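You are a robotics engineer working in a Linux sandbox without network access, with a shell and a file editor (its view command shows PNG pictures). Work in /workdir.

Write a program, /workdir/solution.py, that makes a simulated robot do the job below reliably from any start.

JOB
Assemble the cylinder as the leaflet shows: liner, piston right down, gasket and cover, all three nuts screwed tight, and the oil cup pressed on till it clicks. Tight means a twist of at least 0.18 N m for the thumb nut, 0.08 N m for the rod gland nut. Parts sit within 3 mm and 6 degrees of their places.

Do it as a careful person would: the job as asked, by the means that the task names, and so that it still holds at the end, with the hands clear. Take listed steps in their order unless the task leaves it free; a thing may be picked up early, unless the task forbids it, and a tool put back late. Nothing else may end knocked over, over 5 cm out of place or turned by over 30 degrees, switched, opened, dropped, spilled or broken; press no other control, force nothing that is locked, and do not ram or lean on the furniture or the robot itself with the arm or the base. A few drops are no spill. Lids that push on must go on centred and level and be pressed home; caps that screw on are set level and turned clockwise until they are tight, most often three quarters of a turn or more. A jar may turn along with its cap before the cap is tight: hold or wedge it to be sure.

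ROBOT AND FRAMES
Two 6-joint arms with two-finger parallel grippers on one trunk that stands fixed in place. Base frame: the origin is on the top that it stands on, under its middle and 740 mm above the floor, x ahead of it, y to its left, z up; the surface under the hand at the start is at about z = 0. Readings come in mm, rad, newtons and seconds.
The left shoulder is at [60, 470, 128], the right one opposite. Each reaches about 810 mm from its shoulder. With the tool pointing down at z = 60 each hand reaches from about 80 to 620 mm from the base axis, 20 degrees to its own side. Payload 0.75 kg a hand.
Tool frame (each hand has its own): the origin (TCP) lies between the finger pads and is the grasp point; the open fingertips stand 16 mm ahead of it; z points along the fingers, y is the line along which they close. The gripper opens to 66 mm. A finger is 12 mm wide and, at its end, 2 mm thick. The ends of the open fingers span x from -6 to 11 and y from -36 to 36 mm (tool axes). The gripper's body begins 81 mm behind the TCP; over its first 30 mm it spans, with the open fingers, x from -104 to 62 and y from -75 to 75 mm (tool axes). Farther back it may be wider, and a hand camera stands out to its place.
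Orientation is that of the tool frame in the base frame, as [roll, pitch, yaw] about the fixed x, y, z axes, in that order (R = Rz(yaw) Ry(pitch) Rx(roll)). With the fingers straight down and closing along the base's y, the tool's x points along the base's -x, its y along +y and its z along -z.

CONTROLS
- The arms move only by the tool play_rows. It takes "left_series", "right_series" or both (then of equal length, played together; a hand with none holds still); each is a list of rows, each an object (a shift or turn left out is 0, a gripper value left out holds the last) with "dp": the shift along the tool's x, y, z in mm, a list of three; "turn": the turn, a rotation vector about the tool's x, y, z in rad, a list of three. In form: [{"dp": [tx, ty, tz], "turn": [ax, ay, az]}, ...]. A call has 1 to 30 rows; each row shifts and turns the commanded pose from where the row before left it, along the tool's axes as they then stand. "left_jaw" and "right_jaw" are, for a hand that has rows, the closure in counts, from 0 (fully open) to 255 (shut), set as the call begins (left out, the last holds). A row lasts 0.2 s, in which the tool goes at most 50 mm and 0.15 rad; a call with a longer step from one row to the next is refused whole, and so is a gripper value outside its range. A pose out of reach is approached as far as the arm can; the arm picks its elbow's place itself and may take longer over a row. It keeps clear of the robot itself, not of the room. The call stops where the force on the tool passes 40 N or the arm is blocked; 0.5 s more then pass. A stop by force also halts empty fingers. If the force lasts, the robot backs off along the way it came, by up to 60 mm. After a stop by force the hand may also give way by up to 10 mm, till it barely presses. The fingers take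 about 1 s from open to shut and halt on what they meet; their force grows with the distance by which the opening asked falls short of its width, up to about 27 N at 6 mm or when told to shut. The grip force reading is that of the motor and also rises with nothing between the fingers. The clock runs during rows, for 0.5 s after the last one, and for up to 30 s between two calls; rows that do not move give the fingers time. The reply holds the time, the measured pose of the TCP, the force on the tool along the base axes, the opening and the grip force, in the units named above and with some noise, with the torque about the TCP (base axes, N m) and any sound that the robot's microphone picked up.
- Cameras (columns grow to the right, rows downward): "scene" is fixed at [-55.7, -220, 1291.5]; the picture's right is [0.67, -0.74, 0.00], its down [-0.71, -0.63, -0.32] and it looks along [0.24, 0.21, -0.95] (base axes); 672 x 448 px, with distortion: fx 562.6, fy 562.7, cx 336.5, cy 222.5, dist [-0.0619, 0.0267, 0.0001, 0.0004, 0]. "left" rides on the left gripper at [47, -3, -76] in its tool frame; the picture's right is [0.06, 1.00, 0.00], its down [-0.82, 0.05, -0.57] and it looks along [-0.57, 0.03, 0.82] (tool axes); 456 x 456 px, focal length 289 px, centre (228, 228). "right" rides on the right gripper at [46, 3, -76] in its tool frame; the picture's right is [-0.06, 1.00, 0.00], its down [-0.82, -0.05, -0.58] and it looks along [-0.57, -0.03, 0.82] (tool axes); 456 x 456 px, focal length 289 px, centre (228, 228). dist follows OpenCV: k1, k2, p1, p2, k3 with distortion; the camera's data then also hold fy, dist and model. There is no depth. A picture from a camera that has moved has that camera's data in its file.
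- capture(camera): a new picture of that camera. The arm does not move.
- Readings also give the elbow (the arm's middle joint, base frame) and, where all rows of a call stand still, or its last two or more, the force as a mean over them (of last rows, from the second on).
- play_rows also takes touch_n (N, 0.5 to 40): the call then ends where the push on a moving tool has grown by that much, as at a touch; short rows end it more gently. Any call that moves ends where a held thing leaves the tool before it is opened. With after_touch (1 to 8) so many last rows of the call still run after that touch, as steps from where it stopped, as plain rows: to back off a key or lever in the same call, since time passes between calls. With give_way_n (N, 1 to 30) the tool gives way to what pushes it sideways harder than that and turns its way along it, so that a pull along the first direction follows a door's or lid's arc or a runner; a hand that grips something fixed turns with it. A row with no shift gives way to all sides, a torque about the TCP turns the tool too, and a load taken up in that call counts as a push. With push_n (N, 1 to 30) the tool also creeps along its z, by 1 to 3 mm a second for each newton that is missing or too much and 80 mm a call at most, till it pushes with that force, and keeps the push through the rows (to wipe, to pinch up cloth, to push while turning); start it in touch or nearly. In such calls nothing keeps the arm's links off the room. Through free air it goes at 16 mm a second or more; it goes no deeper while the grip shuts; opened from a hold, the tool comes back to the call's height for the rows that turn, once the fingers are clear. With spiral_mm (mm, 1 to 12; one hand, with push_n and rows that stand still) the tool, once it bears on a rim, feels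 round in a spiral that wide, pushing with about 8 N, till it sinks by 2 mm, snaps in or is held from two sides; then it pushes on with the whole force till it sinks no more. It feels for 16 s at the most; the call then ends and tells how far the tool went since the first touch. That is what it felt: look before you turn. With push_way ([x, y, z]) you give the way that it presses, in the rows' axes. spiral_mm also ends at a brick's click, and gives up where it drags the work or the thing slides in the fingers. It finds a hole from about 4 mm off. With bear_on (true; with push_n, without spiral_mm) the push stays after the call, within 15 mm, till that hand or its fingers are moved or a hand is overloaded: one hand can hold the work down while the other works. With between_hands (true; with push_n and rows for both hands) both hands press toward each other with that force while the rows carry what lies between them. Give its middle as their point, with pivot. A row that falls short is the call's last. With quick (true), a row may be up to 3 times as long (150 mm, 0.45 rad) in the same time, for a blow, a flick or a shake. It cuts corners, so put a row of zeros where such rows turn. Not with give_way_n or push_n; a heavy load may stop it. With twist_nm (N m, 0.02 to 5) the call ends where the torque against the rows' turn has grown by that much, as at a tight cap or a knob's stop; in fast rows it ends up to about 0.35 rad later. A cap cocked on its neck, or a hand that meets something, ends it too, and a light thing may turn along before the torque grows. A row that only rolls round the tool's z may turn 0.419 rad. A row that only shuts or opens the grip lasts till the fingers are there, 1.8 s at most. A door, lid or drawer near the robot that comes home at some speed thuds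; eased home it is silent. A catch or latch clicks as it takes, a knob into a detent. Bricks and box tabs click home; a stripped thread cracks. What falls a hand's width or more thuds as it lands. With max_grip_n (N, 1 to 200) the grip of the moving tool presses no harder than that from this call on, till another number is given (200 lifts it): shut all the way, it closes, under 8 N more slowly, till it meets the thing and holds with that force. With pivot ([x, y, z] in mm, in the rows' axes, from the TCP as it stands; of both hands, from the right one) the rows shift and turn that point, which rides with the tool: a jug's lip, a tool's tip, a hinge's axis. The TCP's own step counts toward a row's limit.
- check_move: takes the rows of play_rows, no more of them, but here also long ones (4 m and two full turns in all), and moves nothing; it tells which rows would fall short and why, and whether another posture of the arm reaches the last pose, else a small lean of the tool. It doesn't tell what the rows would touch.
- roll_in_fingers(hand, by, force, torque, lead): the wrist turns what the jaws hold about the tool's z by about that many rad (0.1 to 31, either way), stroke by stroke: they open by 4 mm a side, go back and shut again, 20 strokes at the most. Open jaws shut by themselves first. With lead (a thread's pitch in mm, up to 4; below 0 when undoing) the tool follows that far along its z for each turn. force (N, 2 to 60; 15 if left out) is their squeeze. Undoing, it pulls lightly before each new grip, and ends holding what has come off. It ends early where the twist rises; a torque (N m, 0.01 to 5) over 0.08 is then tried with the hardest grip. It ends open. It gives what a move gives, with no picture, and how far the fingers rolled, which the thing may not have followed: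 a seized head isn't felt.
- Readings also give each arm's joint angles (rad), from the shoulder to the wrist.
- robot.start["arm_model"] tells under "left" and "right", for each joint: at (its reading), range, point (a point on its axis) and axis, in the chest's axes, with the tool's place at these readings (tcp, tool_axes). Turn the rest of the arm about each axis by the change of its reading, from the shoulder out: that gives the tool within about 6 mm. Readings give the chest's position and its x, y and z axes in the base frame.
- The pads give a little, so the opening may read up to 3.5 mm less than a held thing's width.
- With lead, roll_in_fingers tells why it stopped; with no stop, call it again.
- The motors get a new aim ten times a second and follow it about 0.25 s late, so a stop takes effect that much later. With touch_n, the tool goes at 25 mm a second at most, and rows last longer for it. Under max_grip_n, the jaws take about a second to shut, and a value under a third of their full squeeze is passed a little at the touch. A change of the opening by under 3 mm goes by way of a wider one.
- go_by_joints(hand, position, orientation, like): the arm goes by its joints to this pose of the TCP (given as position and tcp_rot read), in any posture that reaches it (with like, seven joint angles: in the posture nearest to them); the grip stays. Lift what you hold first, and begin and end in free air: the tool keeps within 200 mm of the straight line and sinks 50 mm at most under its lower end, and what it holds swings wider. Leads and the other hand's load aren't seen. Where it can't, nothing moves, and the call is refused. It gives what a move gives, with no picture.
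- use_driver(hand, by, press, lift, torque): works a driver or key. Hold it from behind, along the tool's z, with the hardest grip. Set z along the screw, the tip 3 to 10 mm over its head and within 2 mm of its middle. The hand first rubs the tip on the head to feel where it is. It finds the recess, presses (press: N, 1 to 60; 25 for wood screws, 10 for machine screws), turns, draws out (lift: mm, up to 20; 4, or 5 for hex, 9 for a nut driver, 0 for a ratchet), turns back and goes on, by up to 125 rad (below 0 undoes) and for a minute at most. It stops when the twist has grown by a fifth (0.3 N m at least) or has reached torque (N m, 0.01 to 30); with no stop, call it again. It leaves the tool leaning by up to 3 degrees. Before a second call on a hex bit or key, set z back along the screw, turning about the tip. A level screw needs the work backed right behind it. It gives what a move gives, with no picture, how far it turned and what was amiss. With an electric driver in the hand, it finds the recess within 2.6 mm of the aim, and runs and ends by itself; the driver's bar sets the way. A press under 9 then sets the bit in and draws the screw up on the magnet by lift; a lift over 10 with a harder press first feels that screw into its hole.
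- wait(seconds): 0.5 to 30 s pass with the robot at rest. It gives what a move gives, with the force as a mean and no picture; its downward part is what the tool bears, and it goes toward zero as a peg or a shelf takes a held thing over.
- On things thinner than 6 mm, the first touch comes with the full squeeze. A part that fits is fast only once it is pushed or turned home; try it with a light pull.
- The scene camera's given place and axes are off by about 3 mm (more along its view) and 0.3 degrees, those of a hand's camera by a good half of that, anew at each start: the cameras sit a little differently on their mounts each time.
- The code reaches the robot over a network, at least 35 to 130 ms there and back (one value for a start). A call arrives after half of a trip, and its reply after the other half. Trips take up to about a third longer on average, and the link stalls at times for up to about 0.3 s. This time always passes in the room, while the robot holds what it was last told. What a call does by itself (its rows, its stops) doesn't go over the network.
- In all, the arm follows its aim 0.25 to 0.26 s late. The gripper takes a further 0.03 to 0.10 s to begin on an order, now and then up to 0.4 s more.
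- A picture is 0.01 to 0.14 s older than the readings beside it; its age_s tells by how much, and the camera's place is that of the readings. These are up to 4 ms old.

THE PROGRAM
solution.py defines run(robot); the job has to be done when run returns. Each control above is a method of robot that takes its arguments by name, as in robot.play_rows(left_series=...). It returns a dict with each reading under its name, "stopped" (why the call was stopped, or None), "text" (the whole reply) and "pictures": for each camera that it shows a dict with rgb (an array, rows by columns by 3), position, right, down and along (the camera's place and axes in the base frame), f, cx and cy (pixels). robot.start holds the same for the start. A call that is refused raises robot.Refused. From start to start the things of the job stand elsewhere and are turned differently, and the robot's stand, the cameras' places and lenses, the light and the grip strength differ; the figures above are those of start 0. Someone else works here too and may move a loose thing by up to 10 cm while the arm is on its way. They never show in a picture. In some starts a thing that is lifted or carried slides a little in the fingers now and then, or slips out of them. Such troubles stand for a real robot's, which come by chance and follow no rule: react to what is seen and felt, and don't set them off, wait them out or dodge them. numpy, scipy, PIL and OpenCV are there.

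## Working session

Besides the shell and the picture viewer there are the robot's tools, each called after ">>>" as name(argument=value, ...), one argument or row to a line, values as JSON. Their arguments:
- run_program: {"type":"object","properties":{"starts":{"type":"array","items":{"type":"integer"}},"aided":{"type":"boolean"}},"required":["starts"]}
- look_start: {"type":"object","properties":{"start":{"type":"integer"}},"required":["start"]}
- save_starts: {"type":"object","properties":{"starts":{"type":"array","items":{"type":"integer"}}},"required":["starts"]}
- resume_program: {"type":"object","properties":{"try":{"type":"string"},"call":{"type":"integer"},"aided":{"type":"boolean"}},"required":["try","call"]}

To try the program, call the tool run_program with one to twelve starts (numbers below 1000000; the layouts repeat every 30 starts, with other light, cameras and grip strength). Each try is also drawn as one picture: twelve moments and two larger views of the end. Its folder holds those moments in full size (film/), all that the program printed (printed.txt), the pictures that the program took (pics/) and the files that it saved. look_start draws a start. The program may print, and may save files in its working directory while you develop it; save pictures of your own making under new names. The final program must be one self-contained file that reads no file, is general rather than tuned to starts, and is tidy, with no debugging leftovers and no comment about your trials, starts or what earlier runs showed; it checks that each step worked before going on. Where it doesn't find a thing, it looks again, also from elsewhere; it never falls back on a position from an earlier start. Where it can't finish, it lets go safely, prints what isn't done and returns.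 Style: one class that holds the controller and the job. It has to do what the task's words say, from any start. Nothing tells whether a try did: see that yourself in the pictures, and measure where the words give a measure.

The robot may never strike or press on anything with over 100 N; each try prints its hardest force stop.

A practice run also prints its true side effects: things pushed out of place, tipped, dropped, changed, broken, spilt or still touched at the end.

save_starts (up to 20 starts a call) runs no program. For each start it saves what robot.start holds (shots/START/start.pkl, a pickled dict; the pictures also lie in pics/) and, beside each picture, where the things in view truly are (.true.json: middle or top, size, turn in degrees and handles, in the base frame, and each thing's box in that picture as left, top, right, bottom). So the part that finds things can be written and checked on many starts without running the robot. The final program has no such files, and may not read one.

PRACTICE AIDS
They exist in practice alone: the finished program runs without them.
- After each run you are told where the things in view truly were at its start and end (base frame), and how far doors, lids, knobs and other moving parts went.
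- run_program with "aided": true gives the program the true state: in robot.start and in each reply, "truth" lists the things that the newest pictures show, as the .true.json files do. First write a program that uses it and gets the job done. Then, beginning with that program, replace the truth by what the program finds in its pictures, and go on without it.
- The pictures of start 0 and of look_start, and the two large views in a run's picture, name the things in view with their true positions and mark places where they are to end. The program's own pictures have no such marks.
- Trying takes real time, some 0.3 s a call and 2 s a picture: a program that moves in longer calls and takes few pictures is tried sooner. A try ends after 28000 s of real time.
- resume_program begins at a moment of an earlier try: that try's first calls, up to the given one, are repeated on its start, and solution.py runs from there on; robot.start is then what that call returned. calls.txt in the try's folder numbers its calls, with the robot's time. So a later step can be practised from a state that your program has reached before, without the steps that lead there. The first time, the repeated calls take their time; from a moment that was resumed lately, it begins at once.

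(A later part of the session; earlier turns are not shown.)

>>> run_program(
  starts=[1020,1021,1022,1023,1024,1025,1026,1027,1028,1029,1030,1031],
)

```text
start 1020: the program ran to its end; ended at 917 s after 677 calls; force stops 0; side effects: none; picture: runs/037_start1020/film.png
truly, at the start (base frame, mm): cylinder liner middle [275.0, 88.0, 37.0], turned -18.0 degrees; piston middle [435.0, 108.0, 50.0], turned 26.0 degrees; cover gasket middle [245.0, 215.0, 22.0], turned -90.0 degrees; cylinder cover middle [378.0, 234.0, 22.0], turned 94.0 degrees; thumb nut middle [276.0, -134.0, 22.0], turned 110.0 degrees; thumb nut middle [264.0, -235.0, 22.0], turned 104.0 degrees; rod gland nut middle [337.0, -139.0, 17.0], turned 152.0 degrees; oil cup middle [429.0, -202.0, 16.0], turned -124.0 degrees; cylinder casting middle [285.0, -30.0, 53.0], turned -90.0 degrees; cylinder board middle [300.0, -30.0, 11.0], turned -90.0 degrees; leaflet middle [571.0, -16.0, 133.0], turned -91.0 degrees
truly, at the end (base frame, mm): piston middle [285.0, -30.0, 73.0], turned 12.0 degrees; cover gasket middle [286.0, -29.0, 80.0], turned -90.0 degrees; cylinder cover middle [285.0, -29.0, 93.0], turned 89.0 degrees; thumb nut middle [286.0, 11.0, 100.0], turned -104.0 degrees; thumb nut middle [285.0, -69.0, 100.0], turned -127.0 degrees; rod gland nut middle [285.0, -29.0, 107.0], turned -74.0 degrees; oil cup middle [242.0, -29.0, 73.0], turned -124.0 degrees; cylinder casting middle [285.0, -29.0, 53.0], turned -90.0 degrees
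The cylinder is assembled.

start 1021: the program ran to its end; ended at 1039 s after 693 calls; force stops 0; side effects: none; picture: runs/037_start1021/film.png
truly, at the start (base frame, mm): cylinder liner middle [159.0, 39.0, 37.0], turned 102.0 degrees; piston middle [230.0, 55.0, 59.0], turned -87.0 degrees; cover gasket middle [145.0, 165.0, 22.0], turned -90.0 degrees; cylinder cover middle [316.0, 164.0, 20.0], turned 112.0 degrees; thumb nut middle [146.0, -194.0, 22.0], turned -109.0 degrees; thumb nut middle [113.0, -272.0, 22.0], turned 111.0 degrees; rod gland nut middle [272.0, -115.0, 17.0], turned 85.0 degrees; oil cup middle [260.0, -242.0, 25.0], turned 158.0 degrees; leaflet middle [475.0, -80.0, 133.0], turned -90.0 degrees; cylinder casting middle [185.0, -80.0, 53.0], turned -90.0 degrees; cylinder board middle [200.0, -80.0, 11.0], turned -90.0 degrees
truly, at the end (base frame, mm): piston middle [185.0, -80.0, 73.0], turned -90.0 degrees; cover gasket middle [185.0, -80.0, 80.0], turned -90.0 degrees; cylinder cover middle [185.0, -80.0, 93.0], turned 90.0 degrees; thumb nut middle [185.0, -40.0, 100.0], turned 8.0 degrees; thumb nut middle [185.0, -120.0, 100.0], turned -107.0 degrees; rod gland nut middle [185.0, -80.0, 107.0], turned -79.0 degrees; oil cup middle [142.0, -80.0, 73.0], turned 113.0 degrees; cylinder casting middle [185.0, -80.0, 53.0], turned -90.0 degrees; cylinder board middle [200.0, -80.0, 11.0], turned -90.0 degrees; leaflet middle [475.0, -80.0, 133.0], turned -90.0 degrees
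Setback: the thumb nut is not where it was.
The cylinder is assembled.

start 1022: the program ran to its end; ended at 986 s after 709 calls; force stops 0; side effects: none; picture: runs/037_start1022/film.png
truly, at the start (base frame, mm): cylinder liner middle [290.0, 155.0, 37.0], turned -88.0 degrees; piston middle [393.0, 154.0, 59.0], turned 49.0 degrees; cover gasket middle [295.0, 265.0, 22.0], turned -90.0 degrees; cylinder cover middle [445.0, 242.0, 22.0], turned -14.0 degrees; thumb nut middle [319.0, -124.0, 22.0], turned 131.0 degrees; thumb nut middle [295.0, -243.0, 22.0], turned 165.0 degrees; rod gland nut middle [492.0, -108.0, 8.0], turned -105.0 degrees; oil cup middle [346.0, -227.0, 25.0], turned 57.0 degrees; cylinder casting middle [335.0, 20.0, 53.0], turned -90.0 degrees; cylinder board middle [350.0, 20.0, 11.0], turned -90.0 degrees; leaflet middle [625.0, 20.0, 133.0], turned -90.0 degrees
truly, at the end (base frame, mm): piston middle [335.0, 20.0, 73.0], turned 35.0 degrees; cylinder cover middle [336.0, 20.0, 93.0], turned -90.0 degrees; thumb nut middle [335.0, 60.0, 100.0], turned 6.0 degrees; thumb nut middle [335.0, -20.0, 100.0], turned -64.0 degrees; rod gland nut middle [336.0, 20.0, 107.0], turned 148.0 degrees; oil cup middle [292.0, 20.0, 73.0], turned 11.0 degrees
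The cylinder is assembled.

start 1023: the program ran to its end; ended at 990 s after 663 calls; force stops 0; side effects: none; picture: runs/037_start1023/film.png
truly, at the start (base frame, mm): cylinder liner middle [250.0, 122.0, 37.0], turned 109.0 degrees; piston middle [388.0, 4.0, 50.0], turned 151.0 degrees; cover gasket middle [195.0, 215.0, 22.0], turned -90.0 degrees; cylinder cover middle [349.0, 215.0, 22.0], turned -72.0 degrees; thumb nut middle [207.0, -129.0, 22.0], turned 17.0 degrees; thumb nut middle [194.0, -241.0, 22.0], turned 165.0 degrees; rod gland nut middle [386.0, -198.0, 8.0], turned -134.0 degrees; oil cup middle [355.0, -254.0, 25.0], turned 125.0 degrees; cylinder casting middle [235.0, -30.0, 53.0], turned -90.0 degrees; cylinder board middle [250.0, -30.0, 11.0], turned -90.0 degrees; leaflet middle [525.0, -30.0, 133.0], turned -90.0 degrees
truly, at the end (base frame, mm): piston middle [235.0, -30.0, 73.0], turned 166.0 degrees; cover gasket middle [235.0, -30.0, 80.0], turned -90.0 degrees; cylinder cover middle [235.0, -30.0, 93.0], turned -91.0 degrees; thumb nut middle [235.0, 10.0, 100.0], turned 176.0 degrees; thumb nut middle [235.0, -70.0, 100.0], turned -57.0 degrees; rod gland nut middle [235.0, -30.0, 107.0], turned 61.0 degrees; oil cup middle [192.0, -30.0, 73.0], turned 80.0 degrees; cylinder casting middle [235.0, -30.0, 53.0], turned -90.0 degrees
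Setback: the cover is not where it was.
The cylinder is assembled.

start 1024: the program ran to its end; ended at 1003 s after 712 calls; force stops 0; side effects: none; picture: runs/037_start1024/film.png
truly, at the start (base frame, mm): cylinder liner middle [240.0, 105.0, 37.0], turned -88.0 degrees; piston middle [427.0, 105.0, 50.0], turned -20.0 degrees; cover gasket middle [245.0, 215.0, 22.0], turned -90.0 degrees; cylinder cover middle [345.0, 215.0, 22.0], turned -92.0 degrees; thumb nut middle [295.0, -170.0, 22.0], turned -56.0 degrees; thumb nut middle [256.0, -274.0, 22.0], turned -110.0 degrees; rod gland nut middle [435.0, -216.0, 8.0], turned 2.0 degrees; oil cup middle [333.0, -323.0, 25.0], turned 86.0 degrees; cylinder casting middle [285.0, -30.0, 53.0], turned -90.0 degrees; cylinder board middle [300.0, -30.0, 11.0], turned -90.0 degrees; leaflet middle [565.0, 0.0, 133.0], turned -90.0 degrees
truly, at the end (base frame, mm): piston middle [285.0, -29.0, 73.0], turned -34.0 degrees; cover gasket middle [285.0, -30.0, 80.0], turned -90.0 degrees; cylinder cover middle [285.0, -30.0, 93.0], turned -91.0 degrees; thumb nut middle [285.0, 11.0, 100.0], turned 90.0 degrees; thumb nut middle [285.0, -69.0, 100.0], turned 35.0 degrees; rod gland nut middle [285.0, -30.0, 107.0], turned -133.0 degrees; oil cup middle [242.0, -29.0, 73.0], turned 56.0 degrees; cylinder casting middle [285.0, -29.0, 53.0], turned -90.0 degrees
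The cylinder is assembled.

start 1025: the program ran to its end; ended at 951 s after 658 calls; force stops 0; side effects: none; picture: runs/037_start1025/film.png
truly, at the start (base frame, mm): cylinder liner middle [206.0, 183.0, 37.0], turned 31.0 degrees; piston middle [327.0, 176.0, 50.0], turned 175.0 degrees; cover gasket middle [145.0, 315.0, 22.0], turned -90.0 degrees; cylinder cover middle [286.0, 309.0, 22.0], turned 141.0 degrees; thumb nut middle [154.0, -78.0, 22.0], turned -95.0 degrees; thumb nut middle [201.0, -186.0, 22.0], turned 117.0 degrees; rod gland nut middle [247.0, -33.0, 17.0], turned 144.0 degrees; oil cup middle [268.0, -94.0, 25.0], turned 146.0 degrees; leaflet middle [464.0, 90.0, 133.0], turned -88.0 degrees
truly, at the end (base frame, mm): piston middle [185.0, 70.0, 73.0], turned 139.0 degrees; cover gasket middle [185.0, 70.0, 80.0], turned -90.0 degrees; cylinder cover middle [186.0, 70.0, 93.0], turned 90.0 degrees; thumb nut middle [185.0, 110.0, 100.0], turned 34.0 degrees; thumb nut middle [185.0, 30.0, 100.0], turned -104.0 degrees; rod gland nut middle [186.0, 70.0, 107.0], turned -66.0 degrees; oil cup middle [142.0, 70.0, 73.0], turned -139.0 degrees; cylinder casting middle [185.0, 70.0, 53.0], turned -90.0 degrees; leaflet middle [464.0, 90.0, 133.0], turned -88.0 degrees; cylinder board middle [200.0, 70.0, 11.0], turned -90.0 degrees
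Setback: the piston is not in the fingers.
The cylinder is assembled.

start 1026: the program ran to its end; ended at 925 s after 656 calls; force stops 0; side effects: none; picture: runs/037_start1026/film.png
truly, at the start (base frame, mm): cylinder liner middle [279.0, 70.0, 37.0], turned -53.0 degrees; piston middle [424.0, 53.0, 59.0], turned -128.0 degrees; cover gasket middle [295.0, 165.0, 22.0], turned -90.0 degrees; cylinder cover middle [417.0, 216.0, 22.0], turned 176.0 degrees; thumb nut middle [282.0, -225.0, 22.0], turned -49.0 degrees; thumb nut middle [315.0, -329.0, 22.0], turned -140.0 degrees; rod gland nut middle [433.0, -205.0, 17.0], turned -155.0 degrees; oil cup middle [435.0, -332.0, 25.0], turned -50.0 degrees; cylinder casting middle [335.0, -80.0, 53.0], turned -90.0 degrees; cylinder board middle [350.0, -80.0, 11.0], turned -90.0 degrees; leaflet middle [598.0, -64.0, 133.0], turned -96.0 degrees
truly, at the end (base frame, mm): piston middle [335.0, -80.0, 73.0], turned -142.0 degrees; cover gasket middle [335.0, -80.0, 80.0], turned -90.0 degrees; cylinder cover middle [335.0, -80.0, 93.0], turned 89.0 degrees; thumb nut middle [335.0, -40.0, 100.0], turned 96.0 degrees; thumb nut middle [335.0, -120.0, 100.0], turned 4.0 degrees; rod gland nut middle [335.0, -80.0, 107.0], turned -6.0 degrees; oil cup middle [292.0, -80.0, 73.0], turned -49.0 degrees; cylinder casting middle [335.0, -80.0, 53.0], turned -90.0 degrees; cylinder board middle [350.0, -80.0, 11.0], turned -90.0 degrees
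The cylinder is assembled.

start 1027: the program ran to its end; ended at 953 s after 666 calls; force stops 0; side effects: none; picture: runs/037_start1027/film.png
truly, at the start (base frame, mm): cylinder liner middle [158.0, 222.0, 37.0], turned 137.0 degrees; piston middle [288.0, 162.0, 59.0], turned 38.0 degrees; cover gasket middle [145.0, 315.0, 22.0], turned -90.0 degrees; cylinder cover middle [272.0, 335.0, 22.0], turned 63.0 degrees; thumb nut middle [191.0, -77.0, 22.0], turned -115.0 degrees; thumb nut middle [210.0, -206.0, 22.0], turned 157.0 degrees; rod gland nut middle [318.0, -44.0, 13.0], turned 153.0 degrees; oil cup middle [255.0, -161.0, 25.0], turned 6.0 degrees; leaflet middle [458.0, 94.0, 133.0], turned -89.0 degrees; cylinder casting middle [185.0, 70.0, 53.0], turned -90.0 degrees; cylinder board middle [200.0, 70.0, 11.0], turned -90.0 degrees
truly, at the end (base frame, mm): piston middle [185.0, 69.0, 73.0], turned 23.0 degrees; cylinder cover middle [185.0, 70.0, 93.0], turned 90.0 degrees; thumb nut middle [185.0, 110.0, 100.0], turned 12.0 degrees; thumb nut middle [185.0, 30.0, 100.0], turned -57.0 degrees; rod gland nut middle [185.0, 70.0, 107.0], turned 137.0 degrees; oil cup middle [142.0, 70.0, 73.0], turned 126.0 degrees; leaflet middle [458.0, 94.0, 133.0], turned -89.0 degrees; cylinder casting middle [185.0, 70.0, 53.0], turned -90.0 degrees; cylinder board middle [200.0, 70.0, 11.0], turned -90.0 degrees
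The cylinder is assembled.

start 1028: the program ran to its end; ended at 909 s after 640 calls; force stops 0; side effects: none; picture: runs/037_start1028/film.png
truly, at the start (base frame, mm): cylinder liner middle [232.0, 72.0, 37.0], turned 21.0 degrees; piston middle [395.0, 104.0, 59.0], turned -33.0 degrees; cover gasket middle [245.0, 215.0, 22.0], turned -90.0 degrees; cylinder cover middle [364.0, 232.0, 22.0], turned -92.0 degrees; thumb nut middle [301.0, -172.0, 22.0], turned 97.0 degrees; thumb nut middle [258.0, -315.0, 22.0], turned -2.0 degrees; rod gland nut middle [375.0, -173.0, 17.0], turned 93.0 degrees; oil cup middle [386.0, -238.0, 25.0], turned -84.0 degrees; cylinder casting middle [285.0, -30.0, 53.0], turned -90.0 degrees; cylinder board middle [300.0, -30.0, 11.0], turned -90.0 degrees; leaflet middle [544.0, 48.0, 133.0], turned -89.0 degrees
truly, at the end (base frame, mm): piston middle [285.0, -30.0, 73.0], turned -48.0 degrees; cover gasket middle [285.0, -30.0, 80.0], turned -90.0 degrees; cylinder cover middle [285.0, -30.0, 93.0], turned -91.0 degrees; thumb nut middle [285.0, 10.0, 100.0], turned -116.0 degrees; thumb nut middle [285.0, -70.0, 100.0], turned 129.0 degrees; rod gland nut middle [285.0, -30.0, 107.0], turned -87.0 degrees; oil cup middle [242.0, -29.0, 73.0], turned 52.0 degrees; cylinder casting middle [285.0, -30.0, 53.0], turned -90.0 degrees
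The cylinder is assembled.

start 1029: the program ran to its end; ended at 869 s after 622 calls; force stops 0; side effects: none; picture: runs/037_start1029/film.png
truly, at the start (base frame, mm): cylinder liner middle [190.0, 105.0, 37.0], turned -88.0 degrees; piston middle [392.0, 84.0, 50.0], turned -125.0 degrees; cover gasket middle [195.0, 215.0, 22.0], turned -90.0 degrees; cylinder cover middle [344.0, 295.0, 21.0], turned 57.0 degrees; thumb nut middle [190.0, -165.0, 22.0], turned -90.0 degrees; thumb nut middle [225.0, -227.0, 22.0], turned 152.0 degrees; rod gland nut middle [394.0, -17.0, 8.0], turned -143.0 degrees; oil cup middle [317.0, -256.0, 25.0], turned 101.0 degrees; cylinder casting middle [235.0, -30.0, 53.0], turned -90.0 degrees; cylinder board middle [250.0, -30.0, 11.0], turned -90.0 degrees; leaflet middle [525.0, -15.0, 133.0], turned -90.0 degrees
truly, at the end (base frame, mm): piston middle [235.0, -29.0, 73.0], turned -154.0 degrees; cover gasket middle [236.0, -29.0, 80.0], turned -90.0 degrees; cylinder cover middle [235.0, -29.0, 93.0], turned -90.0 degrees; thumb nut middle [235.0, 11.0, 100.0], turned 34.0 degrees; thumb nut middle [235.0, -69.0, 100.0], turned -77.0 degrees; rod gland nut middle [235.0, -29.0, 107.0], turned 14.0 degrees; oil cup middle [192.0, -29.0, 73.0], turned 56.0 degrees; cylinder casting middle [235.0, -29.0, 53.0], turned -90.0 degrees
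The cylinder is assembled.

start 1030: the program ran to its end; ended at 1370 s after 901 calls; force stops 0; side effects: none; picture: runs/037_start1030/film.png
truly, at the start (base frame, mm): cylinder liner middle [140.0, 155.0, 37.0], turned -88.0 degrees; piston middle [255.0, 159.0, 59.0], turned 41.0 degrees; cover gasket middle [145.0, 265.0, 22.0], turned -90.0 degrees; cylinder cover middle [327.0, 312.0, 19.0], turned 11.0 degrees; thumb nut middle [171.0, -98.0, 22.0], turned -108.0 degrees; thumb nut middle [151.0, -212.0, 22.0], turned 76.0 degrees; rod gland nut middle [321.0, -105.0, 12.0], turned -38.0 degrees; oil cup middle [344.0, -168.0, 17.0], turned 143.0 degrees; leaflet middle [460.0, -58.0, 133.0], turned -93.0 degrees; cylinder casting middle [185.0, 20.0, 53.0], turned -90.0 degrees; cylinder board middle [200.0, 20.0, 11.0], turned -90.0 degrees
truly, at the end (base frame, mm): piston middle [185.0, 19.0, 73.0], turned 26.0 degrees; cover gasket middle [185.0, 20.0, 80.0], turned -90.0 degrees; cylinder cover middle [185.0, 20.0, 93.0], turned -91.0 degrees; thumb nut middle [185.0, 60.0, 100.0], turned 39.0 degrees; thumb nut middle [185.0, -20.0, 100.0], turned -156.0 degrees; rod gland nut middle [185.0, 20.0, 107.0], turned 13.0 degrees; oil cup middle [142.0, 20.0, 73.0], turned -109.0 degrees; leaflet middle [460.0, -58.0, 133.0], turned -93.0 degrees
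Setback: the liner is not in the fingers.
Setback: the oil cup is not in the fingers.
The cylinder is assembled.

start 1031: the program ran to its end; ended at 965 s after 705 calls; force stops 0; side effects: none; picture: runs/037_start1031/film.png
truly, at the start (base frame, mm): cylinder liner middle [338.0, 82.0, 37.0], turned 34.0 degrees; piston middle [411.0, 108.0, 59.0], turned -110.0 degrees; cover gasket middle [295.0, 215.0, 22.0], turned -90.0 degrees; cylinder cover middle [454.0, 279.0, 22.0], turned 7.0 degrees; thumb nut middle [270.0, -156.0, 22.0], turned 82.0 degrees; thumb nut middle [310.0, -265.0, 22.0], turned 0.0 degrees; rod gland nut middle [361.0, -185.0, 17.0], turned 41.0 degrees; oil cup middle [377.0, -272.0, 25.0], turned -42.0 degrees; cylinder casting middle [335.0, -30.0, 53.0], turned -90.0 degrees; cylinder board middle [350.0, -30.0, 11.0], turned -90.0 degrees; leaflet middle [620.0, -86.0, 133.0], turned -92.0 degrees
truly, at the end (base frame, mm): piston middle [334.0, -30.0, 73.0], turned -122.0 degrees; cover gasket middle [334.0, -30.0, 80.0], turned -90.0 degrees; cylinder cover middle [335.0, -30.0, 93.0], turned -90.0 degrees; thumb nut middle [334.0, 11.0, 100.0], turned -94.0 degrees; thumb nut middle [334.0, -69.0, 100.0], turned 144.0 degrees; rod gland nut middle [335.0, -30.0, 107.0], turned 176.0 degrees; oil cup middle [291.0, -29.0, 73.0], turned -72.0 degrees
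The cylinder is assembled.
```

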